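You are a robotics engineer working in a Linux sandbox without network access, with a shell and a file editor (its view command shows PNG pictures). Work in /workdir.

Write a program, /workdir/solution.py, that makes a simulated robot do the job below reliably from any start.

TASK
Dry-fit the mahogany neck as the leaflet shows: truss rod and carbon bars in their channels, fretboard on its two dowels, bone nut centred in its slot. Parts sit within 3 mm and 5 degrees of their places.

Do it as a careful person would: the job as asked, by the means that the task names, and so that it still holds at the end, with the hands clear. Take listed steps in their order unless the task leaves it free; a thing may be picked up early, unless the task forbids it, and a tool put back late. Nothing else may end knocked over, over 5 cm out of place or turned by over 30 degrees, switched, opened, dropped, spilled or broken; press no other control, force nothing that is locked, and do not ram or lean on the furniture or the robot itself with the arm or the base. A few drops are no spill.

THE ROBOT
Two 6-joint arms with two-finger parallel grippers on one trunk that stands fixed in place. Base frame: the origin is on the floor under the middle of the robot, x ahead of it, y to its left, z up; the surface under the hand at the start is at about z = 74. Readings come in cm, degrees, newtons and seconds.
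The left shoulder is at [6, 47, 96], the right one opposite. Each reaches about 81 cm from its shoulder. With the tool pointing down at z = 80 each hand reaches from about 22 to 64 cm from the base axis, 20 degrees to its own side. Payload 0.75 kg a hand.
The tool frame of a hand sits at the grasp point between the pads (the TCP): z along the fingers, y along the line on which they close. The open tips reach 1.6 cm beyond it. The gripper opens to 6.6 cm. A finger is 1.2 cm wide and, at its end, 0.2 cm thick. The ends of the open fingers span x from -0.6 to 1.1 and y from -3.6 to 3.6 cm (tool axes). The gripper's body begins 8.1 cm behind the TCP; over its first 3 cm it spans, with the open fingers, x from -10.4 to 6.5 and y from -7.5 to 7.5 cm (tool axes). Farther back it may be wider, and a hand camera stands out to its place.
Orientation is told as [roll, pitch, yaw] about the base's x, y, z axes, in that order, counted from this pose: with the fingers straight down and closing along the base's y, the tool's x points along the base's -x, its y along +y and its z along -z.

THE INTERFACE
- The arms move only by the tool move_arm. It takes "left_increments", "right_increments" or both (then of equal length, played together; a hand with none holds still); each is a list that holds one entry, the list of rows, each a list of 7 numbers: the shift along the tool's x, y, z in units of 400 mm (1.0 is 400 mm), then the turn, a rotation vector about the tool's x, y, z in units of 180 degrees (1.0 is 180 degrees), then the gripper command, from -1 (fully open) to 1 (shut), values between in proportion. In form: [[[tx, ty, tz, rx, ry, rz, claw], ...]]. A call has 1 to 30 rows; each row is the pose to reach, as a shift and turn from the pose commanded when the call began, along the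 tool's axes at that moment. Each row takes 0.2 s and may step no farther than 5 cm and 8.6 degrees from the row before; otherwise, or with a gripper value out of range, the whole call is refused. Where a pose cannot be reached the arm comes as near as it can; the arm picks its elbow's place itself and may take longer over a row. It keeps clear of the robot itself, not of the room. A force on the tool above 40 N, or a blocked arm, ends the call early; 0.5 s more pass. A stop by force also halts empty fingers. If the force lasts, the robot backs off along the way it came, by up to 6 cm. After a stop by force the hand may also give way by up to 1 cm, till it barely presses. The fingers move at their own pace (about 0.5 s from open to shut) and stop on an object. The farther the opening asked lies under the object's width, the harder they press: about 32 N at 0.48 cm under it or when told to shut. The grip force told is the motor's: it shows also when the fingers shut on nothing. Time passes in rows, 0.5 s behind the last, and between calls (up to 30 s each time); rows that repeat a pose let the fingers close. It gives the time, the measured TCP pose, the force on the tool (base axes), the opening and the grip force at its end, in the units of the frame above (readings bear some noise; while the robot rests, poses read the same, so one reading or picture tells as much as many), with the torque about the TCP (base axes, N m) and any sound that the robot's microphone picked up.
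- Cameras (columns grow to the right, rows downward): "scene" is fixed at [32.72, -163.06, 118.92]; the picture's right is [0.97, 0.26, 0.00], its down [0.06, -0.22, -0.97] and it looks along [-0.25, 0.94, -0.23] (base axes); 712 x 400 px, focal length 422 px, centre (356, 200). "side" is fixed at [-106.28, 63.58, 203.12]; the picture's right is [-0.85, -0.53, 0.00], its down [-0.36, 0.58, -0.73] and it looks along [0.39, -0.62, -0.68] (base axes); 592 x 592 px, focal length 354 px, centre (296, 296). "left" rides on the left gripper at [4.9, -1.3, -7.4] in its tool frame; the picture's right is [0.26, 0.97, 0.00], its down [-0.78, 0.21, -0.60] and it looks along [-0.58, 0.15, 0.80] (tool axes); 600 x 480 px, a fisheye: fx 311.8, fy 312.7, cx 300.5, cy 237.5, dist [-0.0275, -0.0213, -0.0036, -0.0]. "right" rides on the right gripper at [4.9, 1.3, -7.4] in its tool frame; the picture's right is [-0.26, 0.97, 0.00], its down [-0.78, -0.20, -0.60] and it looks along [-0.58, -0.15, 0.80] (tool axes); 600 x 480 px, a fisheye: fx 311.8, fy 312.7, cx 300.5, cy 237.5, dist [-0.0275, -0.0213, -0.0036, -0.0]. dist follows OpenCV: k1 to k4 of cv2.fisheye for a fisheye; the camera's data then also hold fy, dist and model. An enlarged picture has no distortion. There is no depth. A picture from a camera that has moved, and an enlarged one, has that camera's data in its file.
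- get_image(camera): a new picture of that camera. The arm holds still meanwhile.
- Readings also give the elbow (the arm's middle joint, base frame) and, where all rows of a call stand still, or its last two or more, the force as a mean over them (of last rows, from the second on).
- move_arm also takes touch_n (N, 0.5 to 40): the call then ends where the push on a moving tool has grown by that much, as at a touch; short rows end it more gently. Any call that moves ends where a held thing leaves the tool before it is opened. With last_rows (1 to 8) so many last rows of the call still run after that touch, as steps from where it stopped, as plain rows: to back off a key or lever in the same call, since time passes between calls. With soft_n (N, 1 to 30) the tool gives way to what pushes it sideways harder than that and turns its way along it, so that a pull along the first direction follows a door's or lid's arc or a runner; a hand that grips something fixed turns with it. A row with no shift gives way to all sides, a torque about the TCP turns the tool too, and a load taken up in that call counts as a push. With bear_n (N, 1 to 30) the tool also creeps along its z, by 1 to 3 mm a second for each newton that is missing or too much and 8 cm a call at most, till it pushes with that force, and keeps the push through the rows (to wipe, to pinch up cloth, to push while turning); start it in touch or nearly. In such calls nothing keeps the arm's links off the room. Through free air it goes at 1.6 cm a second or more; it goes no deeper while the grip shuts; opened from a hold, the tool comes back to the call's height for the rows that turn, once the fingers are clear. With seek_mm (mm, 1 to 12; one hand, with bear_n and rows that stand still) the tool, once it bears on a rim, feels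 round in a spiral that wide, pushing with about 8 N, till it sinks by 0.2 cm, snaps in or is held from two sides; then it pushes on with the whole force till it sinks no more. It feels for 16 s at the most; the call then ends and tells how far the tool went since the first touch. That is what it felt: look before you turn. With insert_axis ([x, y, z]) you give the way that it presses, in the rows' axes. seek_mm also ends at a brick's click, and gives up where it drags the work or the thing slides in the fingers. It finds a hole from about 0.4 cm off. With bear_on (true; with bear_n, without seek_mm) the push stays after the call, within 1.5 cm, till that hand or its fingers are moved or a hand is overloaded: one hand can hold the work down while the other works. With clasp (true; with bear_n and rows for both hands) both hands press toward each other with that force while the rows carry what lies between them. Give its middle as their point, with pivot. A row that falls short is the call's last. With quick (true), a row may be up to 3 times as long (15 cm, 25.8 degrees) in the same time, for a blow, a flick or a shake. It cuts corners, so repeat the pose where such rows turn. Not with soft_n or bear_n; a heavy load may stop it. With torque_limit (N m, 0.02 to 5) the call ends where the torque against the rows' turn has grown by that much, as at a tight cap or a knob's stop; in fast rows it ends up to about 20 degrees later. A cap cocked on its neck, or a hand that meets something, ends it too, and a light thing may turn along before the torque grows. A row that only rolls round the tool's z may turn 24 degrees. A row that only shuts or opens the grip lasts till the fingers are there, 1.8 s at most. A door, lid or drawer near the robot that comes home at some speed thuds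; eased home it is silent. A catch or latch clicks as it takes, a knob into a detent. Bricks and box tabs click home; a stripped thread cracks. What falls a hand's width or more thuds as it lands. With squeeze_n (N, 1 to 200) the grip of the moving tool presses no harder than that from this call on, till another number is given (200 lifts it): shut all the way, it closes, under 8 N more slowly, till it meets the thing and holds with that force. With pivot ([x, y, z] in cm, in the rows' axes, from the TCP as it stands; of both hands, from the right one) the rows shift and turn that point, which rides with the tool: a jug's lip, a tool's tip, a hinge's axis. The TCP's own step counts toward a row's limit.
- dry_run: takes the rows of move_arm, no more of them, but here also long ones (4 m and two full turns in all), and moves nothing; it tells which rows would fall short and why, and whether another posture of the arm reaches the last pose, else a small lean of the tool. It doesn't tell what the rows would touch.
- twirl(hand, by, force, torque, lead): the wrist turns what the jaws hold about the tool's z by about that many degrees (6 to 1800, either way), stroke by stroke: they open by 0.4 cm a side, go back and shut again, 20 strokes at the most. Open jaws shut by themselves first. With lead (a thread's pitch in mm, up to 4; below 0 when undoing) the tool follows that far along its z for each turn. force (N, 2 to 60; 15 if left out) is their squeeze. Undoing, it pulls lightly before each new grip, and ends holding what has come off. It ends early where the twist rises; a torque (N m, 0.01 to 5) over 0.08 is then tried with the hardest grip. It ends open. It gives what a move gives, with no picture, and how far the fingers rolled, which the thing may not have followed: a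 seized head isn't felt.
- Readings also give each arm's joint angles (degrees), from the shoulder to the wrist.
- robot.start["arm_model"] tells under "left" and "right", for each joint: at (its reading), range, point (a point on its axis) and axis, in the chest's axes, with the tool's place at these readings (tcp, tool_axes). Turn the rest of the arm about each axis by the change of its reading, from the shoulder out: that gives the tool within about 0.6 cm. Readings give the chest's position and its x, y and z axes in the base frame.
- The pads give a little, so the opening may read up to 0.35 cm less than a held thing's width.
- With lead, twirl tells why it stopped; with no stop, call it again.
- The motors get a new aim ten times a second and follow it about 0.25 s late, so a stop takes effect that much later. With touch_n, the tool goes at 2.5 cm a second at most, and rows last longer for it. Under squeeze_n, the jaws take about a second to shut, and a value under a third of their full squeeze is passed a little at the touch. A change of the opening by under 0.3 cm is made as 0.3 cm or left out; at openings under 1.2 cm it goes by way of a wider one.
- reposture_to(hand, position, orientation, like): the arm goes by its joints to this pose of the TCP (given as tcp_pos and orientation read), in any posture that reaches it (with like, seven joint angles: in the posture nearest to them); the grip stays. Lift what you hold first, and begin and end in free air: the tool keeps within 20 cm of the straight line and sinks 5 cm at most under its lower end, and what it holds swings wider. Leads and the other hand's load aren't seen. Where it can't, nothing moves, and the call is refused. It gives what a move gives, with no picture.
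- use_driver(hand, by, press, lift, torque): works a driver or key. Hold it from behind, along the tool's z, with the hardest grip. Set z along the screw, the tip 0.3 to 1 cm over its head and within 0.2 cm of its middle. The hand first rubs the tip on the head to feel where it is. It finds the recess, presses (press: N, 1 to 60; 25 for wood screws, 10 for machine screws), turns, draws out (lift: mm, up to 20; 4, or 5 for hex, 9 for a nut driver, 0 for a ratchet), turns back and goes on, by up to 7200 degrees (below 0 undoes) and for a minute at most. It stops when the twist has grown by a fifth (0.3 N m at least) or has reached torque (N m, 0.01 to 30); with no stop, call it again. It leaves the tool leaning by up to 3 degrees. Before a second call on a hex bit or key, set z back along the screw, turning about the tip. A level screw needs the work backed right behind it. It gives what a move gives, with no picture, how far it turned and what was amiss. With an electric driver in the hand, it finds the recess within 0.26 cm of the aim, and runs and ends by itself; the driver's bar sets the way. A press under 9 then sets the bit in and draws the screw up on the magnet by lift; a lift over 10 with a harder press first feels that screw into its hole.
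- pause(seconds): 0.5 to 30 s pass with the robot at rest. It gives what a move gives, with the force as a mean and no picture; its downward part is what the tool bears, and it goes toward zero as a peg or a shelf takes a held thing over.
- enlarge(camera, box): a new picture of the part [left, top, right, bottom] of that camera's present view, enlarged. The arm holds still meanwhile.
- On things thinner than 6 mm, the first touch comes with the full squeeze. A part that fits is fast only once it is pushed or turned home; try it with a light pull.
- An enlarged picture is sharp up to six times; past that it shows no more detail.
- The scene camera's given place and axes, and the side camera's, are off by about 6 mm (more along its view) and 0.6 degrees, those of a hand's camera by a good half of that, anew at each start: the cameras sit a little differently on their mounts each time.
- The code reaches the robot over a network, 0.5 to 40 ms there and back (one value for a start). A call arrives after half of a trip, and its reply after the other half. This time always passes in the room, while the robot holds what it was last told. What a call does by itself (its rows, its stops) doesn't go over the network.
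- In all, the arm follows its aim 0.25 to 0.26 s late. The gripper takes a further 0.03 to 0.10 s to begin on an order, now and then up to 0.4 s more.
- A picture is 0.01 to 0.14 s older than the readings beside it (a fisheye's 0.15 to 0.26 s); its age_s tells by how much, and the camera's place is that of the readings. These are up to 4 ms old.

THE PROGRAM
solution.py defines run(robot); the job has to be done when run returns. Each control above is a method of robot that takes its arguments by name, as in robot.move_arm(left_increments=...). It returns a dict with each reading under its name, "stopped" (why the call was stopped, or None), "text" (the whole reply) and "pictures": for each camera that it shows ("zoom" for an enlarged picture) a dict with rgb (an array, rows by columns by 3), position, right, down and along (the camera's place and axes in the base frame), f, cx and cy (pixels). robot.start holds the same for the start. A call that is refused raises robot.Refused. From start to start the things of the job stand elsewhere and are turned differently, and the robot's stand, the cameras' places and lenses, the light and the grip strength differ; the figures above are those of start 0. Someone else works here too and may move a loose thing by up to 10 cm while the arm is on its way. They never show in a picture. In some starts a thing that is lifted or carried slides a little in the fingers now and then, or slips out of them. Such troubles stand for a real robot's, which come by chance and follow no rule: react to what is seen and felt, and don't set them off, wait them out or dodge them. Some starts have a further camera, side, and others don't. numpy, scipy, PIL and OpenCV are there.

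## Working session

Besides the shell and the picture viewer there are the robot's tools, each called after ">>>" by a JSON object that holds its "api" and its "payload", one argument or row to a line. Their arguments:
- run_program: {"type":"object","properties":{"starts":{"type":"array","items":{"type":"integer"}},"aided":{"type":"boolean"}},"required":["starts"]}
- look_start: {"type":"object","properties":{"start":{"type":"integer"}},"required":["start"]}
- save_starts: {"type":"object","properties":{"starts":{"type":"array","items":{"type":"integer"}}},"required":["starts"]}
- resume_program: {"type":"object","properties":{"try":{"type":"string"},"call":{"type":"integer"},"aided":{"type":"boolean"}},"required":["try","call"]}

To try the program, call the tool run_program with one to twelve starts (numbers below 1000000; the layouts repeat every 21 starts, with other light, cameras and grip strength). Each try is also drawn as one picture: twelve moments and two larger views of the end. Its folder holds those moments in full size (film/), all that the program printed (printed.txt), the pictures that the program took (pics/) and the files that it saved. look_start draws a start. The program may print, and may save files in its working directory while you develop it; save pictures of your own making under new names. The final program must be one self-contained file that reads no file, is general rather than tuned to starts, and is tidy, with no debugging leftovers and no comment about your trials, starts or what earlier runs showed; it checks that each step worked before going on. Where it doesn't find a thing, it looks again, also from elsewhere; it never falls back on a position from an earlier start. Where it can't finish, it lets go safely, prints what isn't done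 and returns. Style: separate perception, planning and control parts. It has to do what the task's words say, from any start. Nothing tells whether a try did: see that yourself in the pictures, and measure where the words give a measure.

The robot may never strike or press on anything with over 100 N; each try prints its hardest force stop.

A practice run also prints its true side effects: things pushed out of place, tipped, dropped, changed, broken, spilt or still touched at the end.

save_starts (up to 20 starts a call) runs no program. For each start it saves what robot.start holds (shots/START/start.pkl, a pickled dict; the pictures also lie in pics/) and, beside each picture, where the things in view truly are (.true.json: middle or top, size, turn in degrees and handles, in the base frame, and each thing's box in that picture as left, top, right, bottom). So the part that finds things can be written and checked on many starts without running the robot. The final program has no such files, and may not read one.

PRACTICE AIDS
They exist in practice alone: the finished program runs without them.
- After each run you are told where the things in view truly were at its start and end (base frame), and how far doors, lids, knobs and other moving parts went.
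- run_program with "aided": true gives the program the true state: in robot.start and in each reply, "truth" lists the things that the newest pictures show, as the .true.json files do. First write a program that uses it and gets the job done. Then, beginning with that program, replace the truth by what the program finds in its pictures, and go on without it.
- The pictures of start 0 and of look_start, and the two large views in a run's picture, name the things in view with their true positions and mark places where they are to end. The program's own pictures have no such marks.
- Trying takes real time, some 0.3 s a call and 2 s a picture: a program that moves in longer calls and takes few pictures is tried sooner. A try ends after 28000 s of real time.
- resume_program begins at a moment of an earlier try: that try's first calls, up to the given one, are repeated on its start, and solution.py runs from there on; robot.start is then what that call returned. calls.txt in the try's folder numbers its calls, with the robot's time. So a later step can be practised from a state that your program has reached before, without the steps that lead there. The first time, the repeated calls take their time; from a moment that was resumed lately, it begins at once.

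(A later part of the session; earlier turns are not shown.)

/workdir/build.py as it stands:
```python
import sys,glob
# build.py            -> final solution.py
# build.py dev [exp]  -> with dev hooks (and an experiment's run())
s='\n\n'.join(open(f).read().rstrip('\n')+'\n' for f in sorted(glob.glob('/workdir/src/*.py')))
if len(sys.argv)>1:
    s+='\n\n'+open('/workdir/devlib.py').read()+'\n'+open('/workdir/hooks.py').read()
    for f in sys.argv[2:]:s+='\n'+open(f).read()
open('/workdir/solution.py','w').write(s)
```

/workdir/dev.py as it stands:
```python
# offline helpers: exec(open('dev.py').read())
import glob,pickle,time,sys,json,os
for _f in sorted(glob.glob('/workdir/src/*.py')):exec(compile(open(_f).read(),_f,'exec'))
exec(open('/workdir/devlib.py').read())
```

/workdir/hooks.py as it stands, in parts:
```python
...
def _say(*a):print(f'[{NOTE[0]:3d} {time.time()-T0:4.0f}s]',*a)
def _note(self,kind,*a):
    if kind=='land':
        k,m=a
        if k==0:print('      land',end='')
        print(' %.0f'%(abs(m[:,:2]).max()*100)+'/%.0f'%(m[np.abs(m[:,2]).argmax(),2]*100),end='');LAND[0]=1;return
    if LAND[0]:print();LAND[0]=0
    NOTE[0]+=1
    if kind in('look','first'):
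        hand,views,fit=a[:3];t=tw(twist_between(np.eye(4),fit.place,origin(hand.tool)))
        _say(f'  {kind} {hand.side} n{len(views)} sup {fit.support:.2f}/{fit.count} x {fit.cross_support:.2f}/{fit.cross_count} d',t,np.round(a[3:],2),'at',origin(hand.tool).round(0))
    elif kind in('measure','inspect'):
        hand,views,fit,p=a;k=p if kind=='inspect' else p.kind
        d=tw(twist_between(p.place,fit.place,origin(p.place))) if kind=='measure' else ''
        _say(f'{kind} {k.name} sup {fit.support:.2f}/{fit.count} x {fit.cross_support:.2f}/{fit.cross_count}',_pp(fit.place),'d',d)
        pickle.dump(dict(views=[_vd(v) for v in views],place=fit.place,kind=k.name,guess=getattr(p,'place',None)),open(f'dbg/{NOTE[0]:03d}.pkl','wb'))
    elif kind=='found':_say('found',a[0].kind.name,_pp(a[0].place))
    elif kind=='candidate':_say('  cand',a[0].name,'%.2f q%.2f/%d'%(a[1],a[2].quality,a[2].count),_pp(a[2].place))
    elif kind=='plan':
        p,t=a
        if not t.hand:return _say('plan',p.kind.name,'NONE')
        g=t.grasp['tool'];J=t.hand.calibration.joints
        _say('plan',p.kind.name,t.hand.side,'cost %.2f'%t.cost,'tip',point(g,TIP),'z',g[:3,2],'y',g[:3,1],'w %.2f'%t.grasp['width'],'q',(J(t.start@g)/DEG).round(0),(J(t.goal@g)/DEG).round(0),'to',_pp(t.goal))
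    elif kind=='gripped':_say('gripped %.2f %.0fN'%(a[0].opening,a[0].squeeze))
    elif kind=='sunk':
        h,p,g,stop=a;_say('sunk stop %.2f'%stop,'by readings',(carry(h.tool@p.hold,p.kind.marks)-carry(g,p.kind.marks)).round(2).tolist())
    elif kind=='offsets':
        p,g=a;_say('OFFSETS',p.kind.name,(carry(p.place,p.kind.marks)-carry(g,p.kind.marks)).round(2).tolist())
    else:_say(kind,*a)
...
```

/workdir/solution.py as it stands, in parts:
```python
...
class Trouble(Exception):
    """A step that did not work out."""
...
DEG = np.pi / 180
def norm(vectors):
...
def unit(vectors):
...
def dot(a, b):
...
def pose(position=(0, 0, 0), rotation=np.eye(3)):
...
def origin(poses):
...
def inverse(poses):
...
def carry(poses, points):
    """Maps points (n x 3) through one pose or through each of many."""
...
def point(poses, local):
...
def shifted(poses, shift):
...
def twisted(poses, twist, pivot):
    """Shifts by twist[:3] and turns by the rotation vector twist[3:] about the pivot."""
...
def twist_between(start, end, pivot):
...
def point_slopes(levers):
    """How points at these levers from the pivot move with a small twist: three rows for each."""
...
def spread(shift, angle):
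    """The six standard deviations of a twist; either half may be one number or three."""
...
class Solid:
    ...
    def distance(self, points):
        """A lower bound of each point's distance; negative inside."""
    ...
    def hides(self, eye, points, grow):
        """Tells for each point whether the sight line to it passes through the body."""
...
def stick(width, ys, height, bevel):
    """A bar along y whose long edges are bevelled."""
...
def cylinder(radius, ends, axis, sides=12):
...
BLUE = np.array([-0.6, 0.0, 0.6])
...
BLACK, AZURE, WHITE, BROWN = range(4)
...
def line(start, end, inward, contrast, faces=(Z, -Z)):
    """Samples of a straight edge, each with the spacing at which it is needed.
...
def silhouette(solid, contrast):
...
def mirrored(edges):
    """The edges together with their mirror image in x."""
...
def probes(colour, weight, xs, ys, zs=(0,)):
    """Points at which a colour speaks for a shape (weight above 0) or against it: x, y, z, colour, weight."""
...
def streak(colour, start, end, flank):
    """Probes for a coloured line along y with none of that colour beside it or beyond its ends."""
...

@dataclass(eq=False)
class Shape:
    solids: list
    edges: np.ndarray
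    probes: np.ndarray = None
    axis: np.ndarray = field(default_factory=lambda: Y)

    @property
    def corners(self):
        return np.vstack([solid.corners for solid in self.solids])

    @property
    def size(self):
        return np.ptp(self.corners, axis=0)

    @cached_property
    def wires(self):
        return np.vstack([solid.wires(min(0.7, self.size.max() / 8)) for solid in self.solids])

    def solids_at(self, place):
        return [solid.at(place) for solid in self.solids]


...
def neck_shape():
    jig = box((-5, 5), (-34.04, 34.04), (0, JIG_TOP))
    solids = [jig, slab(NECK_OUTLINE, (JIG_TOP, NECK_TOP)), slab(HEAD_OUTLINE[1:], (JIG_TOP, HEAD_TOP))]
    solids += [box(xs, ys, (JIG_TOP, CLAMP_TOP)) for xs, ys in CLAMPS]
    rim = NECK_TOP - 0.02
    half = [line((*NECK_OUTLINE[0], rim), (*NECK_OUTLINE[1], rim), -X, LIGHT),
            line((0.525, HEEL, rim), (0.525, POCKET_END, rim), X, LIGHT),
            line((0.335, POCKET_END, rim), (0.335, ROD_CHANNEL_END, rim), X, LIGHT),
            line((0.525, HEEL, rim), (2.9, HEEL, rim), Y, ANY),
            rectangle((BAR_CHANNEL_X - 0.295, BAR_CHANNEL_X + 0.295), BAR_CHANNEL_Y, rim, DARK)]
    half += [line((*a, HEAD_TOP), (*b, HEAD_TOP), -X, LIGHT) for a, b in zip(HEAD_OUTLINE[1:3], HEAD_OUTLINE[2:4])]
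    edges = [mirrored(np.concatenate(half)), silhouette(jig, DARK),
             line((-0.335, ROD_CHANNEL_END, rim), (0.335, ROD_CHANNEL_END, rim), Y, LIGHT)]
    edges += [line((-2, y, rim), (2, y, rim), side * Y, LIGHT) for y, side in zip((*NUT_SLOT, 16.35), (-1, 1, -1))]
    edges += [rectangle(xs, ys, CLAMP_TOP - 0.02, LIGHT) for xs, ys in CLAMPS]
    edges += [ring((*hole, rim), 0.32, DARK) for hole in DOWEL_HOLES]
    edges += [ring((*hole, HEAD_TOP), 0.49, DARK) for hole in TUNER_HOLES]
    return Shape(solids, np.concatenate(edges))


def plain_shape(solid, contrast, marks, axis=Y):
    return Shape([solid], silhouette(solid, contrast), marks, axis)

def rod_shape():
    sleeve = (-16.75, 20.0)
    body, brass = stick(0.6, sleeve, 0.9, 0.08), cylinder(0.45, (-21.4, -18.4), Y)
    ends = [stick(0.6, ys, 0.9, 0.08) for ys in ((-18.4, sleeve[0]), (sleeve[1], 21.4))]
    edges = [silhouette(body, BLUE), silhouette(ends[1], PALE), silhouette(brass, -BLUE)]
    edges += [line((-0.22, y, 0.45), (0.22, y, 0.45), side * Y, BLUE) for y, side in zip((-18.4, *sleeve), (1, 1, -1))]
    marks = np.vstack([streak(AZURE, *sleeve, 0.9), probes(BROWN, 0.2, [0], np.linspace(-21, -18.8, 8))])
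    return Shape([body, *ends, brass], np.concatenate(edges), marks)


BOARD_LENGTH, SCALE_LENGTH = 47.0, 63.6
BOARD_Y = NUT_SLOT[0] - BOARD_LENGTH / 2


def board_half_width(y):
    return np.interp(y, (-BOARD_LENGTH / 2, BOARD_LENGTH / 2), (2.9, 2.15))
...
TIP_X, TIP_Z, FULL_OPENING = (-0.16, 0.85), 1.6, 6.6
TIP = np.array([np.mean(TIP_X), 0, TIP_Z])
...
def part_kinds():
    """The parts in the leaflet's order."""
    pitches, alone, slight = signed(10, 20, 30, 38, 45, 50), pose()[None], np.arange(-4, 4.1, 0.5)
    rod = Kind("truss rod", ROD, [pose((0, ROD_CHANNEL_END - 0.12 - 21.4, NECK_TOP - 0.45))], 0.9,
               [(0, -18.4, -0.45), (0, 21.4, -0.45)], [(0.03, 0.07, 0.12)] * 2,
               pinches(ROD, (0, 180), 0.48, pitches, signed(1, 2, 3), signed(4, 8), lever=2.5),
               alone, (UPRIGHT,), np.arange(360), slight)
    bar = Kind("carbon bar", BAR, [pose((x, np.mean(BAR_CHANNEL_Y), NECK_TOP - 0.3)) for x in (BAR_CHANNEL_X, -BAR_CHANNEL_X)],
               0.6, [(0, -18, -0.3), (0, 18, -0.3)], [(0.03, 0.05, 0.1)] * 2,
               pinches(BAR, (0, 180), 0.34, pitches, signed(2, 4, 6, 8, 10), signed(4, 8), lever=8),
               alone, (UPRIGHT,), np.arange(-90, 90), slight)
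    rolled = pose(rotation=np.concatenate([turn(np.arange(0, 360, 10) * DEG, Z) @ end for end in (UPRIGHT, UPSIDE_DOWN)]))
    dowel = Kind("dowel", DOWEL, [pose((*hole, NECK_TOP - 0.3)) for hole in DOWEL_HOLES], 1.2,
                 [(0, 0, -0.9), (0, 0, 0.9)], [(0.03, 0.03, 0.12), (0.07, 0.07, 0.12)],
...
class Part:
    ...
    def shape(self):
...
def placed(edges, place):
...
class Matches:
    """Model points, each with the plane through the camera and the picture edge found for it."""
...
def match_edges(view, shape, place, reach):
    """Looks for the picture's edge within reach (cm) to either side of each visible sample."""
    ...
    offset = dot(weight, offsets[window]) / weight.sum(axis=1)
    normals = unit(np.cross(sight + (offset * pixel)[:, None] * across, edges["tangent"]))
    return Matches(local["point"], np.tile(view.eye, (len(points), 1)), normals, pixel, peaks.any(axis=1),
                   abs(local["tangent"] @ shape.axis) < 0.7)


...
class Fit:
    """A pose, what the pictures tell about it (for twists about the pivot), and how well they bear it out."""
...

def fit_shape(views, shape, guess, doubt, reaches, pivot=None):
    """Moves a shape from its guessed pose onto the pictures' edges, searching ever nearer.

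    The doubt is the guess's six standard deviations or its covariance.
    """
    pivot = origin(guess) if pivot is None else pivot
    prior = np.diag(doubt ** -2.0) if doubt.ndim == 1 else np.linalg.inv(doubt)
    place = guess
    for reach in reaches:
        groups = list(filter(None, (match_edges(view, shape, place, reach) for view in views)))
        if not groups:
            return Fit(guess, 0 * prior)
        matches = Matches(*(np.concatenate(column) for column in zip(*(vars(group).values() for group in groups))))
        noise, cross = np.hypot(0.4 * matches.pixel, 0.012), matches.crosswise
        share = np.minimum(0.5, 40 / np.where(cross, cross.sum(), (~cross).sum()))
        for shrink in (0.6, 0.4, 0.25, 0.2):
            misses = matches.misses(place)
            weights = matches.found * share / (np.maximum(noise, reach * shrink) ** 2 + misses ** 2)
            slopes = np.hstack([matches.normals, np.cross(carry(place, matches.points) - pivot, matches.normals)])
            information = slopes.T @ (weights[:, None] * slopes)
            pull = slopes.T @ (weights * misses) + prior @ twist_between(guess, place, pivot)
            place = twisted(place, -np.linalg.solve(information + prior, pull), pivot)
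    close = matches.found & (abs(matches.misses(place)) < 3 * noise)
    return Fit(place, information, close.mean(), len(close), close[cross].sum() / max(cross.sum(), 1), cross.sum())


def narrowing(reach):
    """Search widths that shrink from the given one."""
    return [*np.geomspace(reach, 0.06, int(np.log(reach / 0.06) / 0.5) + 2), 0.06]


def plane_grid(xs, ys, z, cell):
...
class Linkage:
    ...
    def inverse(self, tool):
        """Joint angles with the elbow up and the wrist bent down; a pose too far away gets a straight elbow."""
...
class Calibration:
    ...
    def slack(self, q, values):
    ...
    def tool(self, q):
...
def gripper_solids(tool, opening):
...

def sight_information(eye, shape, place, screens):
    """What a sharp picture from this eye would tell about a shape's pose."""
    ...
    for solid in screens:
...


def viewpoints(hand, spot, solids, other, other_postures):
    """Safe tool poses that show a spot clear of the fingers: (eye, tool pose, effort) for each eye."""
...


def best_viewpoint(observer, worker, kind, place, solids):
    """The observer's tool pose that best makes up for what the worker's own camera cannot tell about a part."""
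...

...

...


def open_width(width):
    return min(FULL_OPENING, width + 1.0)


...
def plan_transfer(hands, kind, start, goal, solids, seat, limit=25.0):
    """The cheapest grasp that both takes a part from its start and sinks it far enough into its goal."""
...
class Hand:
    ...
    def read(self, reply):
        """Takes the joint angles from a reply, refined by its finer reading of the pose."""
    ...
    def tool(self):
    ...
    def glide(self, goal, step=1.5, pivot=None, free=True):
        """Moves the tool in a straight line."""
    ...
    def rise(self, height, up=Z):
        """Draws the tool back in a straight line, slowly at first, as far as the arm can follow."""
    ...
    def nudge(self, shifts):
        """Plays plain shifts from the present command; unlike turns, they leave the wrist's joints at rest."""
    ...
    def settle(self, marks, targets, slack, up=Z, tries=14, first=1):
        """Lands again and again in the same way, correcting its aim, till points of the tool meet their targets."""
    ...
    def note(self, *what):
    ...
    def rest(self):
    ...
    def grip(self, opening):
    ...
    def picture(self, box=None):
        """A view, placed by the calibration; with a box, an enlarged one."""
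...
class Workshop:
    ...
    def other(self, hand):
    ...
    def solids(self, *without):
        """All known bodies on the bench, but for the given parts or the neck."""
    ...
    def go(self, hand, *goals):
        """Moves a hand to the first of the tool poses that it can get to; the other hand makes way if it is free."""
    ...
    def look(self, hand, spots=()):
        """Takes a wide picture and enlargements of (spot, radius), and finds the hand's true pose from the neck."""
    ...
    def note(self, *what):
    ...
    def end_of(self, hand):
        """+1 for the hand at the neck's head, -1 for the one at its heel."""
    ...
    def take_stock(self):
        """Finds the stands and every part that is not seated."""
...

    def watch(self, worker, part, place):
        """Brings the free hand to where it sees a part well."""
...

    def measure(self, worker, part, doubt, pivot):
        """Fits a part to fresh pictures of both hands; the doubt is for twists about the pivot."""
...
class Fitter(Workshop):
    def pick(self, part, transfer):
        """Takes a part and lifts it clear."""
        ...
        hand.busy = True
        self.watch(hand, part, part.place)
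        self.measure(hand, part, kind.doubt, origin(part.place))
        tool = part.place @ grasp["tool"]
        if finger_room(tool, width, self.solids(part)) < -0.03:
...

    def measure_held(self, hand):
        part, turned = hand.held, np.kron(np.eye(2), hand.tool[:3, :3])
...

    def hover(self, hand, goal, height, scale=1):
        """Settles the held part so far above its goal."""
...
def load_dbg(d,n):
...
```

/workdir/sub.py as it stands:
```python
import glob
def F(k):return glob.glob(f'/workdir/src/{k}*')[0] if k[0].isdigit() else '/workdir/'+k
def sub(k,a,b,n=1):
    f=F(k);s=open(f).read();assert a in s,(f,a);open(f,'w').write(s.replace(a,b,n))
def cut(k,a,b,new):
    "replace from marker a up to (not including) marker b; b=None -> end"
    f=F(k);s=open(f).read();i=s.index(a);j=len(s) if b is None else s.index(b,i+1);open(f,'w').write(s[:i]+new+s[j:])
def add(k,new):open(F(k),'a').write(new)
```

```bash
cd /workdir; cat > /tmp/p1.py <<'EOF'
import sys;sys.path.insert(0,'/workdir')
from sub import *
# growth parameter
sub('20','''    axis: np.ndarray = field(default_factory=lambda: Y)
''','''    axis: np.ndarray = field(default_factory=lambda: Y)
    fuzz: float = 0.04
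''')
sub('20','''@dataclass(eq=False)
class Shape:
''','''@dataclass(eq=False)
class Shape:
    """A rigid thing. Its fuzz tells by how much its outline may look too wide or too narrow in a picture."""
''')
sub('20','''    return Shape(solids, np.concatenate(edges))


def plain''','''    return Shape(solids, np.concatenate(edges), fuzz=0.001)


def plain''')
cut('20','def rod_shape','BOARD_LENGTH, SCALE','''def rod_shape():
    """Only the blue sleeve has edges to go by: the metal ends mirror what is around them."""
    sleeve = (-16.75, 20.0)
    body, brass = stick(0.6, sleeve, 0.9, 0.1), cylinder(0.45, (-21.4, -18.4), Y)
    ends = [stick(0.6, ys, 0.9, 0.1) for ys in ((-18.4, sleeve[0]), (sleeve[1], 21.4))]
    edges = silhouette(body, BLUE)
    edges = [edges[abs(edges["tangent"] @ Y) > 0.9]]
    for y, inward in zip(sleeve, (Y, -Y)):
        edges.append(line((-0.27, y, 0.45), (0.27, y, 0.45), inward, BLUE, (Z, 0 * Z)))
        edges.append(mirrored(line((0.3, y, -0.4), (0.3, y, 0.4), inward, BLUE, (X, 0 * X))))
    marks = np.vstack([streak(AZURE, *sleeve, 0.9), probes(BROWN, 0.2, [0], np.linspace(-21, -18.8, 8))])
    return Shape([body, *ends, brass], np.concatenate(edges), marks)


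''')
sub('30','''    normals = unit(np.cross(sight + (offset * pixel)[:, None] * across, edges["tangent"]))
''','''    normals = unit(np.cross(sight + (offset * pixel)[:, None] * across, edges["tangent"]))
    normals *= np.sign(dot(normals, across))[:, None]
''')
cut('30','def fit_shape','def narrowing','''def fit_shape(views, shape, guess, doubt, reaches, pivot=None):
    """Moves a shape from its guessed pose onto the pictures' edges, searching ever nearer.

    The doubt is the guess's six standard deviations or its covariance. Each view may show the outline a
    little wider or narrower than it is.
    """
    pivot = origin(guess) if pivot is None else pivot
    prior = np.diag(doubt ** -2.0) if doubt.ndim == 1 else np.linalg.inv(doubt)
    prior, place, growth = block_diag(prior, np.eye(len(views)) / shape.fuzz ** 2), guess, np.zeros(len(views))
    for reach in reaches:
        groups = [match_edges(view, shape, place, reach) for view in views]
        if not any(groups):
            return Fit(guess, np.zeros((6, 6)))
        matches = Matches(*(np.concatenate(column) for column in zip(*(vars(group).values() for group in groups if group))))
        sources = np.repeat(np.eye(len(views)), [len(group.points) if group else 0 for group in groups], axis=0)
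        noise, cross = np.hypot(0.4 * matches.pixel, 0.012), matches.crosswise
        share = np.minimum(0.5, 40 / np.where(cross, cross.sum(), (~cross).sum()))
        for shrink in (0.6, 0.4, 0.25, 0.2):
            misses = matches.misses(place) - sources @ growth
            weights = matches.found * share / (np.maximum(noise, reach * shrink) ** 2 + misses ** 2)
            slopes = np.hstack([matches.normals, np.cross(carry(place, matches.points) - pivot, matches.normals), -sources])
            information = slopes.T @ (weights[:, None] * slopes) + prior
            pull = slopes.T @ (weights * misses) + prior @ np.r_[twist_between(guess, place, pivot), growth]
            step = -np.linalg.solve(information, pull)
            place, growth = twisted(place, step[:6], pivot), growth + step[6:]
    close = matches.found & (abs(matches.misses(place) - sources @ growth) < 3 * noise)
    return Fit(place, np.linalg.inv(np.linalg.inv(information)[:6, :6]) - prior[:6, :6], close.mean(), len(close),
               close[cross].sum() / max(cross.sum(), 1), cross.sum())


''')
cut('50','def sight_information','def viewpoints','''def sight_information(camera, shape, place, screens):
    """What a sharp picture of this camera would tell about a shape's pose, leaving aside its apparent size."""
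    eye, edges = origin(camera), placed(shape.edges[shape.edges["spacing"] > 0.03 * min(shape.size.max(), 20)], place)
    facing = dot(edges["faces"], (edges["point"] - eye)[:, None]) < 0
    edges = edges[(facing[:, 0] != facing[:, 1]) & (unit(edges["point"] - eye) @ camera[:3, 2] > 0.75)]
    for solid in screens:
        edges = edges[~solid.hides(eye, edges["point"], -0.05)]
    sight = edges["point"] - eye
    across = np.cross(unit(sight), edges["tangent"])
    slopes = np.column_stack([across, np.cross(edges["point"] - origin(place), across), np.sign(dot(across, edges["inward"]))])
    slopes /= np.hypot(0.08, 0.004 * norm(sight))[:, None]
    full = slopes.T @ slopes
    return full[:6, :6] - np.outer(full[6, :6], full[6, :6]) / (full[6, 6] + shape.fuzz ** -2)


''')
cut('50','def best_viewpoint','def open_width','''def best_viewpoints(observer, worker, shape, place, marks, slack, solids):
    """Two rankings of tool poses, whose best together best make up for what the worker's camera cannot tell.

    The observer turns to the first of the marks, and all of them are to be found within their slack.
    """
    marks = carry(place, marks)
    screens = [solid for solid in solids if solid.distance(marks).min() < 10] + gripper_solids(worker.tool, worker.opening)
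    known = 0.5 * sight_information(worker.tool @ worker.mount, shape, place, screens) + np.diag(spread(0.3, 4) ** -2)
    options = viewpoints(observer, marks[0], solids, worker, [worker.q])
    if not options:
        return []
    eyes, tools, efforts = map(np.array, zip(*options))
    gains = np.array([sight_information(tool @ observer.mount, shape, place, screens) for tool in tools])
    slopes = point_slopes(marks - origin(place)) / np.ravel(slack)[:, None]
    errors = np.einsum("ij,abji->ab", slopes.T @ slopes, np.linalg.inv(known + gains + gains[:, None]))
    efforts += norm(eyes - marks[0]) / 15
    costs = 4 * np.log(errors) + efforts + efforts[:, None] + 1.5 * dot(*np.broadcast_arrays(
        unit(eyes - marks[0]), unit(eyes - marks[0])[:, None])) ** 2
    pair = sorted(np.unravel_index(costs.argmin(), costs.shape), key=lambda i: -norm(origin(tools[i] - observer.tool)))
    return [tools[np.argsort(costs[partner])[:5]] for partner in pair]


''')
cut('70','    def watch',None,'''    def measure(self, worker, part, marks, slack, doubt, pivot):
        """Fits a part to fresh pictures: the worker's, and the other hand's from two sides."""
        kind, observer = part.kind, self.other(worker)
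        spots = [(spot, 3.5) for spot in carry(part.place, marks[:2 if kind.long else 1])]
        views = self.look(worker, spots + [(point(worker.tool, TIP), 3.5)] * kind.long)
        observer.grip(FULL_OPENING)
        for tools in best_viewpoints(observer, worker, kind.shape, part.place, marks, slack, self.solids(part)):
            self.go(observer, *tools)
            observer.rest()
            views += self.look(observer, spots)
        for view in views:
            view.screens = view.screens + self.solids(part)
        fit = fit_shape(views, kind.shape, part.place, doubt, narrowing(0.5), pivot)
        for twist in kind.slips if fit.quality < 0.7 else ():
            guess = part.place @ twisted(pose(), twist, point(inverse(part.place), pivot))
            fit = max(fit, fit_shape(views, kind.shape, guess, doubt, narrowing(0.5), pivot), key=lambda fit: fit.quality)
            if fit.quality > 0.8:
                break
        self.note("measure", worker, views, fit, part)
        if fit.quality < 0.5 or fit.count < 30:
            raise Trouble(f"the {kind.name} is not where it should be")
        part.place = fit.place
        if worker.held is part:
            part.hold = inverse(worker.tool) @ part.place
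''')
sub('80','''        self.watch(hand, part, part.place)
        self.measure(hand, part, kind.doubt, origin(part.place))
''','''        marks = point(grasp["tool"], TIP) + np.outer((0, 0.2, -0.2), kind.shape.axis * kind.shape.size)
        self.measure(hand, part, marks, [(0.06, 0.06, 0.04), (0.1, 0.2, 0.1), (0.1, 0.2, 0.1)], kind.doubt, origin(part.place))
''')
cut('80','    def measure_held','    def hover','''    def marks(self, hand, kind, goal):
        """A kind's marks; of a long one, the first is at the end that the other hand sees best."""
        marks = np.array(kind.marks, float)
        if kind.long and point(goal, marks[0])[1] * self.end_of(hand) > point(goal, marks[1])[1] * self.end_of(hand):
            marks[:2] = marks[1::-1]
        return marks

    def measure_held(self, hand, marks):
        part, turned = hand.held, np.kron(np.eye(2), hand.tool[:3, :3])
        part.place = hand.tool @ part.hold
        doubt = turned @ np.diag(spread((0.3, 0.08, 0.3), (1.5, 4, 1.5)) ** 2) @ turned.T
        self.measure(hand, part, marks, part.kind.slack, doubt, point(hand.tool, TIP))

''')
sub('25','[(0.03, 0.07, 0.12)] * 2','[(0.025, 0.08, 0.08), (0.1, 0.1, 0.25)]')
sub('25','[(0.03, 0.05, 0.1)] * 2','[(0.025, 0.08, 0.08), (0.1, 0.1, 0.25)]')
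sub('25','[(0, -18.4, -0.45), (0, 21.4, -0.45)]','[(0, -18.4, -0.45), (0, 21.4, -0.45)]')
sub('hooks.py',"'at',origin(hand.tool).round(0))","'eye',views[0].eye.round(0))")
EOF
python3 /tmp/p1.py
cat > exp/e20.py <<'EOF'
# insertion experiment: rod or bar, pecks and sweeps
def _run(robot):
    F=Fitter(robot);F.take_stock()
    st=int(os.getcwd().split('start')[-1]);kind=ROD_KIND if st<21 else BAR_KIND
    part=next(p for p in F.parts if p.kind is kind);goal=kind.goals[0]
    T=plan_transfer(F.hands,kind,part.place,goal,F.solids(part),kind.seat);F.note('plan',part,T)
    F.pick(part,T);hand=T.hand;goal=T.goal;marks=F.marks(hand,kind,goal);slack=np.array(kind.slack)
    lead=point(goal,marks[0]);along=unit(lead-point(goal,marks[1]))
    entry=twisted(goal,np.r_[kind.seat*Z-(0.3 if kind is BAR_KIND else 0)*along-(0.2 if kind is ROD_KIND else 0)*Y,np.cross(Z,along)*2.5*DEG],lead)
    F.go(hand,shifted(entry,1.3*Z)@inverse(part.hold))
    F.measure_held(hand,marks)
    def rep(t):_say(t,'readings',(carry(hand.tool@part.hold,marks)-carry(goal,marks)-kind.seat*Z).round(2).tolist(),'tip',point(hand.tool,TIP))
    for trial,(off,sweep) in enumerate([(0,0),(0.25,-1),(-0.25,1),(0,0),(0.15,-1),(-0.15,1),(0.08,0),(-0.08,0)]):
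        hand.glide(shifted(entry,0.5*Z)@inverse(part.hold))
        hand.settle(carry(part.hold,marks),carry(entry,marks)+0.3*Z,slack*3)
        F.measure_held(hand,marks)
        hand.settle(carry(part.hold,marks),carry(entry,marks)+0.15*Z+off*X,slack)
        rep(f'TRIAL {trial} {off} {sweep} hover')
        if sweep:
            hand.nudge(np.outer((0.1,0.2,0.3,0.4),-Z));rep('down')
            t=np.arange(1,13)/12
            hand.nudge(np.outer(t,sweep*X*1.0-0.3*Z));rep('swept')
            hand.nudge(np.outer(t[2::3],-sweep*X*0.7-0.15*Z))
        else:
            hand.nudge(np.outer(np.arange(1,8)*0.1,-Z))
        rep('sunk')
        F.measure_held(hand,marks);rep('RESULT')
        hand.rise(1.5)
EOF
python3 build.py dev exp/e20.py; python3 -c "import ast;ast.parse(open('solution.py').read())"; cat > /tmp/t.py <<'EOF'
exec(open('/workdir/dev.py').read())
for n in (47,54,58,82,99,106):
    V,p,k,S=load_dbg('018',n)
    t=time.time();f=fit_shape(V,k.shape,S['guess'],spread(.3,1),narrowing(.5))
    print(n,k.name,f.support,f.count,f.cross_support,f.cross_count,origin(f.place),np.sqrt(np.diag(np.linalg.inv(f.information+np.eye(6)*1e-3))),time.time()-t)
EOF
python3 /tmp/t.py
```

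```text
47 truss rod 0.9865319865319865 297 1.0 11 [-10.911 -13.362   1.838] [0.004 0.018 0.043 0.003 0.039 0.   ] 0.22028398513793945
54 truss rod 0.9766081871345029 171 0.5 8 [ -0.034 -10.277   3.977] [0.015 0.067 0.091 0.011 0.065 0.001] 0.12099575996398926
58 truss rod 0.9316770186335404 161 0.5 8 [  0.044 -10.14    3.646] [0.018 0.067 0.094 0.011 0.065 0.001] 0.14862823486328125
82 truss rod 0.9866666666666667 150 1.0 4 [  0.033 -10.33    3.449] [0.021 0.113 0.204 0.018 0.072 0.002] 0.13574457168579102
99 carbon bar 0.9935064935064936 308 1.0 17 [-15.183 -13.585   1.561] [0.006 0.017 0.036 0.002 0.047 0.   ] 0.18448376655578613
106 carbon bar 0.8762886597938144 194 1.0 12 [ 1.186 -8.647  3.698] [0.014 0.101 0.156 0.017 0.05  0.002] 0.14043569564819336
```

>>> {"api": "run_program", "payload": {
  "starts": [0,5,13,21,26,34]
}}

```text
start 0: the program ran to its end; ended at 196 s after 137 calls; force stops 0; side effects: none; picture: runs/019_start0/film.png
truly, at the start (base frame, cm): blue truss rod middle [42.0, -28.9, 75.8], turned -89.0 degrees; carbon bar middle [33.6, -29.0, 75.7], turned -89.0 degrees; carbon bar middle [37.8, -28.9, 75.7], turned -89.0 degrees; dotted fretboard middle [63.4, -23.4, 75.7], turned -89.0 degrees; black dowel middle [33.5, -0.2, 74.9], turned -146.0 degrees; black dowel middle [32.4, 2.4, 74.9], turned 121.0 degrees; bone top nut middle [46.0, 16.7, 74.6], turned 89.0 degrees; dowel block middle [39.5, 9.0, 75.0], turned -90.0 degrees; rod rest middle [37.8, -28.9, 74.8], turned -89.0 degrees; mahogany neck middle [53.0, -15.4, 76.0], turned -90.0 degrees; gold speed knob middle [43.5, -57.3, 76.5], turned 90.0 degrees; gold speed knob middle [37.7, -57.3, 76.5], turned 90.0 degrees; thumbwheel post middle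 [49.3, -57.5, 76.5], turned 90.0 degrees; tailpiece stud middle [54.5, -57.5, 76.3], turned 90.0 degrees; cream switch tip middle [43.5, -62.5, 77.0], turned 90.0 degrees; gold speed knob middle [37.7, -62.5, 76.5], turned 90.0 degrees
truly, at the end (base frame, cm): blue truss rod middle [42.0, -28.9, 75.8], turned -89.0 degrees; carbon bar middle [33.6, -29.0, 75.7], turned -89.0 degrees; carbon bar middle [37.8, -28.9, 75.7], turned -89.0 degrees; dotted fretboard middle [63.4, -23.4, 75.7], turned -89.0 degrees; black dowel middle [33.5, -0.2, 74.9], turned -146.0 degrees; black dowel middle [32.4, 2.4, 74.9], turned 121.0 degrees; bone top nut middle [46.0, 16.7, 74.6], turned 89.0 degrees; rod rest middle [37.8, -28.9, 74.8], turned -89.0 degrees; mahogany neck middle [53.0, -15.4, 76.0], turned -90.0 degrees; dowel block middle [39.5, 9.0, 75.0], turned -90.0 degrees; fretboard rest middle [63.4, -23.4, 74.7], turned -89.0 degrees; gold speed knob middle [43.5, -57.3, 76.5], turned 90.0 degrees; gold speed knob middle [37.7, -57.3, 76.5], turned 90.0 degrees; thumbwheel post middle [49.3, -57.5, 76.5], turned 90.0 degrees; tailpiece stud middle [54.5, -57.5, 76.3], turned 90.0 degrees; brown pickup box lid flap middle [49.5, 31.2, 74.1], turned to 0.0 degrees (shut 90.0, open 0.0)
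truly, parts that move: brown pickup box right lid wing turns from 90 (shut) to 0 (open) degrees: 0 at the start, 0 to 0 on the way, 0 at the end; brown pickup box right back ear turns from 90 (shut) to 0 (open) degrees: 0 at the start, 0 to 0 on the way, 0 at the end; brown pickup box lid turns from 90 (shut) to 0 (open) degrees: 0 at the start, 0 to 0 on the way, 0 at the end; brown pickup box right side turns from 90 (shut) to 0 (open) degrees: 0 at the start, 0 to 0 on the way, 0 at the end; brown pickup box lid flap turns from 90 (shut) to 0 (open) degrees: 0 at the start, 0 to 0 on the way, 0 at the end; brown pickup box back wall turns from 90 (shut) to 0 (open) degrees: -0 at the start, -0 to -0 on the way, -0 at the end; brown pickup box left lid wing turns from 90 (shut) to 0 (open) degrees: 0 at the start, 0 to 0 on the way, 0 at the end

start 5: the program ran to its end; ended at 199 s after 135 calls; force stops 0; side effects: none; picture: runs/019_start5/film.png
truly, at the start (base frame, cm): blue truss rod middle [49.9, -21.6, 75.8], turned -93.0 degrees; carbon bar middle [41.5, -21.2, 75.7], turned -93.0 degrees; carbon bar middle [45.7, -21.4, 75.7], turned -93.0 degrees; dotted fretboard middle [69.5, -21.9, 75.7], turned -90.0 degrees; black dowel middle [37.0, 18.0, 74.9], turned 50.0 degrees; black dowel middle [52.6, 5.7, 74.9], turned 41.0 degrees; bone top nut middle [47.7, -10.7, 75.5], turned -96.0 degrees; dowel block middle [44.5, 9.0, 75.0], turned -90.0 degrees; rod rest middle [45.7, -21.4, 74.8], turned -93.0 degrees; mahogany neck middle [58.0, -15.4, 76.0], turned -90.0 degrees; brown pickup box lid flap middle [54.5, 31.2, 74.1], turned to 0.0 degrees (shut 90.0, open 0.0)
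truly, at the end (base frame, cm): blue truss rod middle [49.9, -21.6, 75.8], turned -93.0 degrees; carbon bar middle [41.5, -21.2, 75.7], turned -93.0 degrees; carbon bar middle [45.7, -21.4, 75.7], turned -93.0 degrees; dotted fretboard middle [69.5, -21.9, 75.7], turned -90.0 degrees; black dowel middle [37.0, 18.0, 74.9], turned 50.0 degrees; black dowel middle [52.6, 5.7, 74.9], turned 41.0 degrees; bone top nut middle [47.7, -10.7, 75.5], turned -96.0 degrees; rod rest middle [45.7, -21.4, 74.8], turned -93.0 degrees; mahogany neck middle [58.0, -15.4, 76.0], turned -90.0 degrees; fretboard rest middle [69.5, -21.9, 74.7], turned -90.0 degrees; brown pickup box right lid wing middle [43.2, 40.7, 74.1], turned to 0.0 degrees (shut 90.0, open 0.0); brown pickup box lid flap middle [54.5, 31.2, 74.1], turned to 0.0 degrees (shut 90.0, open 0.0); dowel block middle [44.5, 9.0, 75.0], turned -90.0 degrees; brown pickup box lid middle [54.5, 41.1, 74.1], turned to 0.0 degrees (shut 90.0, open 0.0); brown pickup box right back ear middle [42.2, 51.4, 74.1], turned to 0.0 degrees (shut 90.0, open 0.0); brown pickup box back wall middle [54.5, 51.4, 74.1], turned to -0.0 degrees (shut 90.0, open 0.0)
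truly, parts that move: brown pickup box lid flap turns from 90 (shut) to 0 (open) degrees: 0 at the start, 0 to 0 on the way, 0 at the end; brown pickup box right lid wing turns from 90 (shut) to 0 (open) degrees: 0 at the start, 0 to 0 on the way, 0 at the end; brown pickup box right back ear turns from 90 (shut) to 0 (open) degrees: 0 at the start, 0 to 0 on the way, 0 at the end; brown pickup box right side turns from 90 (shut) to 0 (open) degrees: 0 at the start, 0 to 0 on the way, 0 at the end; brown pickup box lid turns from 90 (shut) to 0 (open) degrees: 0 at the start, 0 to 0 on the way, 0 at the end; brown pickup box back wall turns from 90 (shut) to 0 (open) degrees: -0 at the start, -0 to -0 on the way, -0 at the end; brown pickup box left lid wing turns from 90 (shut) to 0 (open) degrees: 0 at the start, 0 to 0 on the way, 0 at the end

start 13: the program ran to its end; ended at 191 s after 135 calls; force stops 0; side effects: none; picture: runs/019_start13/film.png
truly, at the start (base frame, cm): blue truss rod middle [33.5, -13.0, 75.8], turned -90.0 degrees; carbon bar middle [25.1, -13.0, 75.7], turned -90.0 degrees; carbon bar middle [29.3, -13.0, 75.7], turned -90.0 degrees; dotted fretboard middle [54.7, -10.6, 75.7], turned -90.0 degrees; black dowel middle [34.4, 10.6, 74.9], turned -82.0 degrees; black dowel middle [36.1, -6.3, 74.9], turned 133.0 degrees; bone top nut middle [50.1, -4.8, 74.6], turned 116.0 degrees; dowel block middle [29.5, 19.0, 75.0], turned -90.0 degrees; mahogany neck middle [43.0, -5.4, 76.0], turned -90.0 degrees; rod rest middle [29.3, -13.0, 74.8], turned -90.0 degrees; gold speed knob middle [33.5, -47.3, 76.5], turned 90.0 degrees; thumbwheel post middle [39.3, -47.5, 76.5], turned 90.0 degrees; gold speed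 knob middle [27.7, -47.3, 76.5], turned 90.0 degrees; tailpiece stud middle [44.5, -47.5, 76.3], turned 90.0 degrees; fretboard rest middle [54.7, -10.6, 74.7], turned -90.0 degrees; cream switch tip middle [33.5, -52.5, 77.0], turned 90.0 degrees
truly, at the end (base frame, cm): blue truss rod middle [33.5, -13.0, 75.8], turned -90.0 degrees; carbon bar middle [25.1, -13.0, 75.7], turned -90.0 degrees; carbon bar middle [29.3, -13.0, 75.7], turned -90.0 degrees; dotted fretboard middle [54.7, -10.6, 75.7], turned -90.0 degrees; black dowel middle [34.4, 10.6, 74.9], turned -82.0 degrees; black dowel middle [36.1, -6.3, 74.9], turned 133.0 degrees; bone top nut middle [50.1, -4.8, 74.6], turned 116.0 degrees; rod rest middle [29.3, -13.0, 74.8], turned -90.0 degrees; mahogany neck middle [43.0, -5.4, 76.0], turned -90.0 degrees; fretboard rest middle [54.7, -10.6, 74.7], turned -90.0 degrees; brown pickup box right lid wing middle [28.2, 50.7, 74.1], turned to 0.0 degrees (shut 90.0, open 0.0); brown pickup box lid flap middle [39.5, 41.2, 74.1], turned to 0.0 degrees (shut 90.0, open 0.0); brown pickup box lid middle [39.5, 51.1, 74.1], turned to 0.0 degrees (shut 90.0, open 0.0); dowel block middle [29.5, 19.0, 75.0], turned -90.0 degrees; brown pickup box right back ear middle [27.2, 61.4, 74.1], turned to 0.0 degrees (shut 90.0, open 0.0); gold speed knob middle [33.5, -47.3, 76.5], turned 90.0 degrees
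truly, parts that move: brown pickup box right lid wing turns from 90 (shut) to 0 (open) degrees: 0 at the start, 0 to 0 on the way, 0 at the end; brown pickup box lid flap turns from 90 (shut) to 0 (open) degrees: 0 at the start, 0 to 0 on the way, 0 at the end; brown pickup box lid turns from 90 (shut) to 0 (open) degrees: 0 at the start, 0 to 0 on the way, 0 at the end; brown pickup box right back ear turns from 90 (shut) to 0 (open) degrees: 0 at the start, 0 to 0 on the way, 0 at the end; brown pickup box back wall turns from 90 (shut) to 0 (open) degrees: -0 at the start, -0 to -0 on the way, -0 at the end; brown pickup box left lid wing turns from 90 (shut) to 0 (open) degrees: 0 at the start, 0 to 0 on the way, 0 at the end

start 21: the program ran to its end; ended at 198 s after 137 calls; force stops 0; side effects: none; picture: runs/019_start21/film.png
truly, at the start (base frame, cm): blue truss rod middle [42.1, -28.8, 75.8], turned -89.0 degrees; carbon bar middle [33.7, -29.0, 75.7], turned -89.0 degrees; carbon bar middle [37.9, -28.9, 75.7], turned -89.0 degrees; dotted fretboard middle [63.4, -23.4, 75.7], turned -89.0 degrees; black dowel middle [33.5, -0.2, 74.9], turned -146.0 degrees; black dowel middle [32.4, 2.4, 74.9], turned 121.0 degrees; bone top nut middle [46.0, 16.7, 74.6], turned 89.0 degrees; dowel block middle [39.5, 9.0, 75.0], turned -90.0 degrees; rod rest middle [37.9, -28.9, 74.8], turned -89.0 degrees; mahogany neck middle [53.0, -15.4, 76.0], turned -90.0 degrees; gold speed knob middle [37.7, -57.3, 76.5], turned 90.0 degrees; gold speed knob middle [43.5, -57.3, 76.5], turned 90.0 degrees; brown pickup box lid flap middle [49.5, 31.2, 74.1], turned to 0.0 degrees (shut 90.0, open 0.0); gold speed knob middle [37.7, -62.5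, 76.5], turned 90.0 degrees; cream switch tip middle [43.5, -62.5, 77.0], turned 90.0 degrees; fretboard rest middle [63.4, -23.4, 74.7], turned -89.0 degrees
truly, at the end (base frame, cm): blue truss rod middle [42.1, -28.8, 75.8], turned -89.0 degrees; carbon bar middle [33.7, -29.0, 75.7], turned -89.0 degrees; carbon bar middle [37.9, -28.9, 75.7], turned -89.0 degrees; dotted fretboard middle [63.4, -23.4, 75.7], turned -89.0 degrees; black dowel middle [33.5, -0.2, 74.9], turned -146.0 degrees; black dowel middle [32.4, 2.4, 74.9], turned 121.0 degrees; bone top nut middle [46.0, 16.7, 74.6], turned 89.0 degrees; rod rest middle [37.9, -28.9, 74.8], turned -89.0 degrees; dowel block middle [39.5, 9.0, 75.0], turned -90.0 degrees; mahogany neck middle [53.0, -15.4, 76.0], turned -90.0 degrees; gold speed knob middle [37.7, -57.3, 76.5], turned 90.0 degrees; brown pickup box lid flap middle [49.5, 31.2, 74.1], turned to 0.0 degrees (shut 90.0, open 0.0); gold speed knob middle [43.5, -57.3, 76.5], turned 90.0 degrees; fretboard rest middle [63.4, -23.4, 74.7], turned -89.0 degrees; brown pickup box right lid wing middle [38.2, 40.7, 74.1], turned to 0.0 degrees (shut 90.0, open 0.0); gold speed knob middle [37.7, -62.5, 76.5], turned 90.0 degrees
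truly, parts that move: brown pickup box lid flap turns from 90 (shut) to 0 (open) degrees: 0 at the start, 0 to 0 on the way, 0 at the end; brown pickup box right lid wing turns from 90 (shut) to 0 (open) degrees: 0 at the start, 0 to 0 on the way, 0 at the end; brown pickup box right back ear turns from 90 (shut) to 0 (open) degrees: 0 at the start, 0 to 0 on the way, 0 at the end; brown pickup box lid turns from 90 (shut) to 0 (open) degrees: 0 at the start, 0 to 0 on the way, 0 at the end; brown pickup box right side turns from 90 (shut) to 0 (open) degrees: 0 at the start, 0 to 0 on the way, 0 at the end; brown pickup box back wall turns from 90 (shut) to 0 (open) degrees: -0 at the start, -0 to -0 on the way, -0 at the end; brown pickup box left lid wing turns from 90 (shut) to 0 (open) degrees: 0 at the start, 0 to 0 on the way, 0 at the end

start 26: the program ran to its end; ended at 199 s after 136 calls; force stops 0; side effects: none; picture: runs/019_start26/film.png
truly, at the start (base frame, cm): blue truss rod middle [49.9, -21.6, 75.8], turned -93.0 degrees; carbon bar middle [41.5, -21.2, 75.7], turned -93.0 degrees; carbon bar middle [45.7, -21.4, 75.7], turned -93.0 degrees; dotted fretboard middle [69.5, -21.9, 75.7], turned -90.0 degrees; black dowel middle [37.0, 18.0, 74.9], turned 50.0 degrees; black dowel middle [52.6, 5.7, 74.9], turned 41.0 degrees; bone top nut middle [47.7, -10.7, 75.5], turned -96.0 degrees; dowel block middle [44.5, 9.0, 75.0], turned -90.0 degrees; rod rest middle [45.7, -21.4, 74.8], turned -93.0 degrees; mahogany neck middle [58.0, -15.4, 76.0], turned -90.0 degrees; brown pickup box lid flap middle [54.5, 31.2, 74.1], turned to 0.0 degrees (shut 90.0, open 0.0); brown pickup box right lid wing middle [43.2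, 40.7, 74.1], turned to 0.0 degrees (shut 90.0, open 0.0); gold speed knob middle [42.7, -57.3, 76.5], turned 90.0 degrees
truly, at the end (base frame, cm): blue truss rod middle [49.9, -21.6, 75.8], turned -93.0 degrees; carbon bar middle [41.5, -21.2, 75.7], turned -93.0 degrees; carbon bar middle [45.7, -21.4, 75.7], turned -93.0 degrees; dotted fretboard middle [69.5, -21.9, 75.7], turned -90.0 degrees; black dowel middle [37.0, 18.0, 74.9], turned 50.0 degrees; black dowel middle [52.6, 5.7, 74.9], turned 41.0 degrees; bone top nut middle [47.7, -10.7, 75.5], turned -96.0 degrees; rod rest middle [45.7, -21.4, 74.8], turned -93.0 degrees; mahogany neck middle [58.0, -15.4, 76.0], turned -90.0 degrees; brown pickup box right lid wing middle [43.2, 40.7, 74.1], turned to 0.0 degrees (shut 90.0, open 0.0); fretboard rest middle [69.5, -21.9, 74.7], turned -90.0 degrees; brown pickup box lid flap middle [54.5, 31.2, 74.1], turned to 0.0 degrees (shut 90.0, open 0.0); dowel block middle [44.5, 9.0, 75.0], turned -90.0 degrees; brown pickup box lid middle [54.5, 41.1, 74.1], turned to 0.0 degrees (shut 90.0, open 0.0); brown pickup box right back ear middle [42.2, 51.4, 74.1], turned to 0.0 degrees (shut 90.0, open 0.0); gold speed knob middle [48.5, -57.3, 76.5], turned 90.0 degrees
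truly, parts that move: brown pickup box lid flap turns from 90 (shut) to 0 (open) degrees: 0 at the start, 0 to 0 on the way, 0 at the end; brown pickup box right lid wing turns from 90 (shut) to 0 (open) degrees: 0 at the start, 0 to 0 on the way, 0 at the end; brown pickup box right back ear turns from 90 (shut) to 0 (open) degrees: 0 at the start, 0 to 0 on the way, 0 at the end; brown pickup box right side turns from 90 (shut) to 0 (open) degrees: 0 at the start, 0 to 0 on the way, 0 at the end; brown pickup box lid turns from 90 (shut) to 0 (open) degrees: 0 at the start, 0 to 0 on the way, 0 at the end; brown pickup box back wall turns from 90 (shut) to 0 (open) degrees: -0 at the start, -0 to -0 on the way, -0 at the end; brown pickup box left lid wing turns from 90 (shut) to 0 (open) degrees: 0 at the start, 0 to 0 on the way, 0 at the end

start 34: the program ran to its end; ended at 194 s after 135 calls; force stops 0; side effects: none; picture: runs/019_start34/film.png
truly, at the start (base frame, cm): blue truss rod middle [33.5, -13.0, 75.8], turned -90.0 degrees; carbon bar middle [25.1, -13.0, 75.7], turned -90.0 degrees; carbon bar middle [29.3, -13.0, 75.7], turned -90.0 degrees; dotted fretboard middle [54.7, -10.6, 75.7], turned -90.0 degrees; black dowel middle [34.4, 10.6, 74.9], turned -83.0 degrees; black dowel middle [36.1, -6.3, 74.9], turned 132.0 degrees; dowel block middle [29.5, 19.0, 75.0], turned -90.0 degrees; rod rest middle [29.3, -13.0, 74.8], turned -90.0 degrees; mahogany neck middle [43.0, -5.4, 76.0], turned -90.0 degrees; fretboard rest middle [54.7, -10.6, 74.7], turned -90.0 degrees; gold speed knob middle [33.5, -47.3, 76.5], turned 90.0 degrees; thumbwheel post middle [39.3, -47.5, 76.5], turned 90.0 degrees; tailpiece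 stud middle [44.5, -47.5, 76.3], turned 90.0 degrees; gold speed knob middle [27.7, -47.3, 76.5], turned 90.0 degrees; cream switch tip middle [33.5, -52.5, 77.0], turned 90.0 degrees; neck leaflet middle [71.8, -1.3, 87.3], turned -85.0 degrees
truly, at the end (base frame, cm): blue truss rod middle [33.5, -13.0, 75.8], turned -90.0 degrees; carbon bar middle [25.1, -13.0, 75.7], turned -90.0 degrees; carbon bar middle [29.3, -13.0, 75.7], turned -90.0 degrees; dotted fretboard middle [54.7, -10.6, 75.7], turned -90.0 degrees; black dowel middle [34.4, 10.6, 74.9], turned -83.0 degrees; black dowel middle [36.1, -6.3, 74.9], turned 132.0 degrees; bone top nut middle [50.1, -4.8, 74.6], turned 116.0 degrees; rod rest middle [29.3, -13.0, 74.8], turned -90.0 degrees; mahogany neck middle [43.0, -5.4, 76.0], turned -90.0 degrees; brown pickup box right lid wing middle [28.3, 50.7, 74.1], turned to 0.0 degrees (shut 90.0, open 0.0); brown pickup box lid flap middle [39.5, 41.2, 74.1], turned to 0.0 degrees (shut 90.0, open 0.0); fretboard rest middle [54.7, -10.6, 74.7], turned -90.0 degrees; brown pickup box lid middle [39.5, 51.0, 74.1], turned to 0.0 degrees (shut 90.0, open 0.0); dowel block middle [29.5, 19.0, 75.0], turned -90.0 degrees; brown pickup box right back ear middle [27.2, 61.4, 74.1], turned to 0.0 degrees (shut 90.0, open 0.0); gold speed knob middle [27.7, -47.3, 76.5], turned 90.0 degrees
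truly, parts that move: brown pickup box right lid wing turns from 90 (shut) to 0 (open) degrees: 0 at the start, 0 to 0 on the way, 0 at the end; brown pickup box lid flap turns from 90 (shut) to 0 (open) degrees: 0 at the start, 0 to 0 on the way, 0 at the end; brown pickup box lid turns from 90 (shut) to 0 (open) degrees: 0 at the start, 0 to 0 on the way, 0 at the end; brown pickup box right back ear turns from 90 (shut) to 0 (open) degrees: 0 at the start, 0 to 0 on the way, 0 at the end; brown pickup box back wall turns from 90 (shut) to 0 (open) degrees: -0 at the start, -0 to -0 on the way, -0 at the end; brown pickup box left lid wing turns from 90 (shut) to 0 (open) degrees: 0 at the start, 0 to 0 on the way, 0 at the end
```

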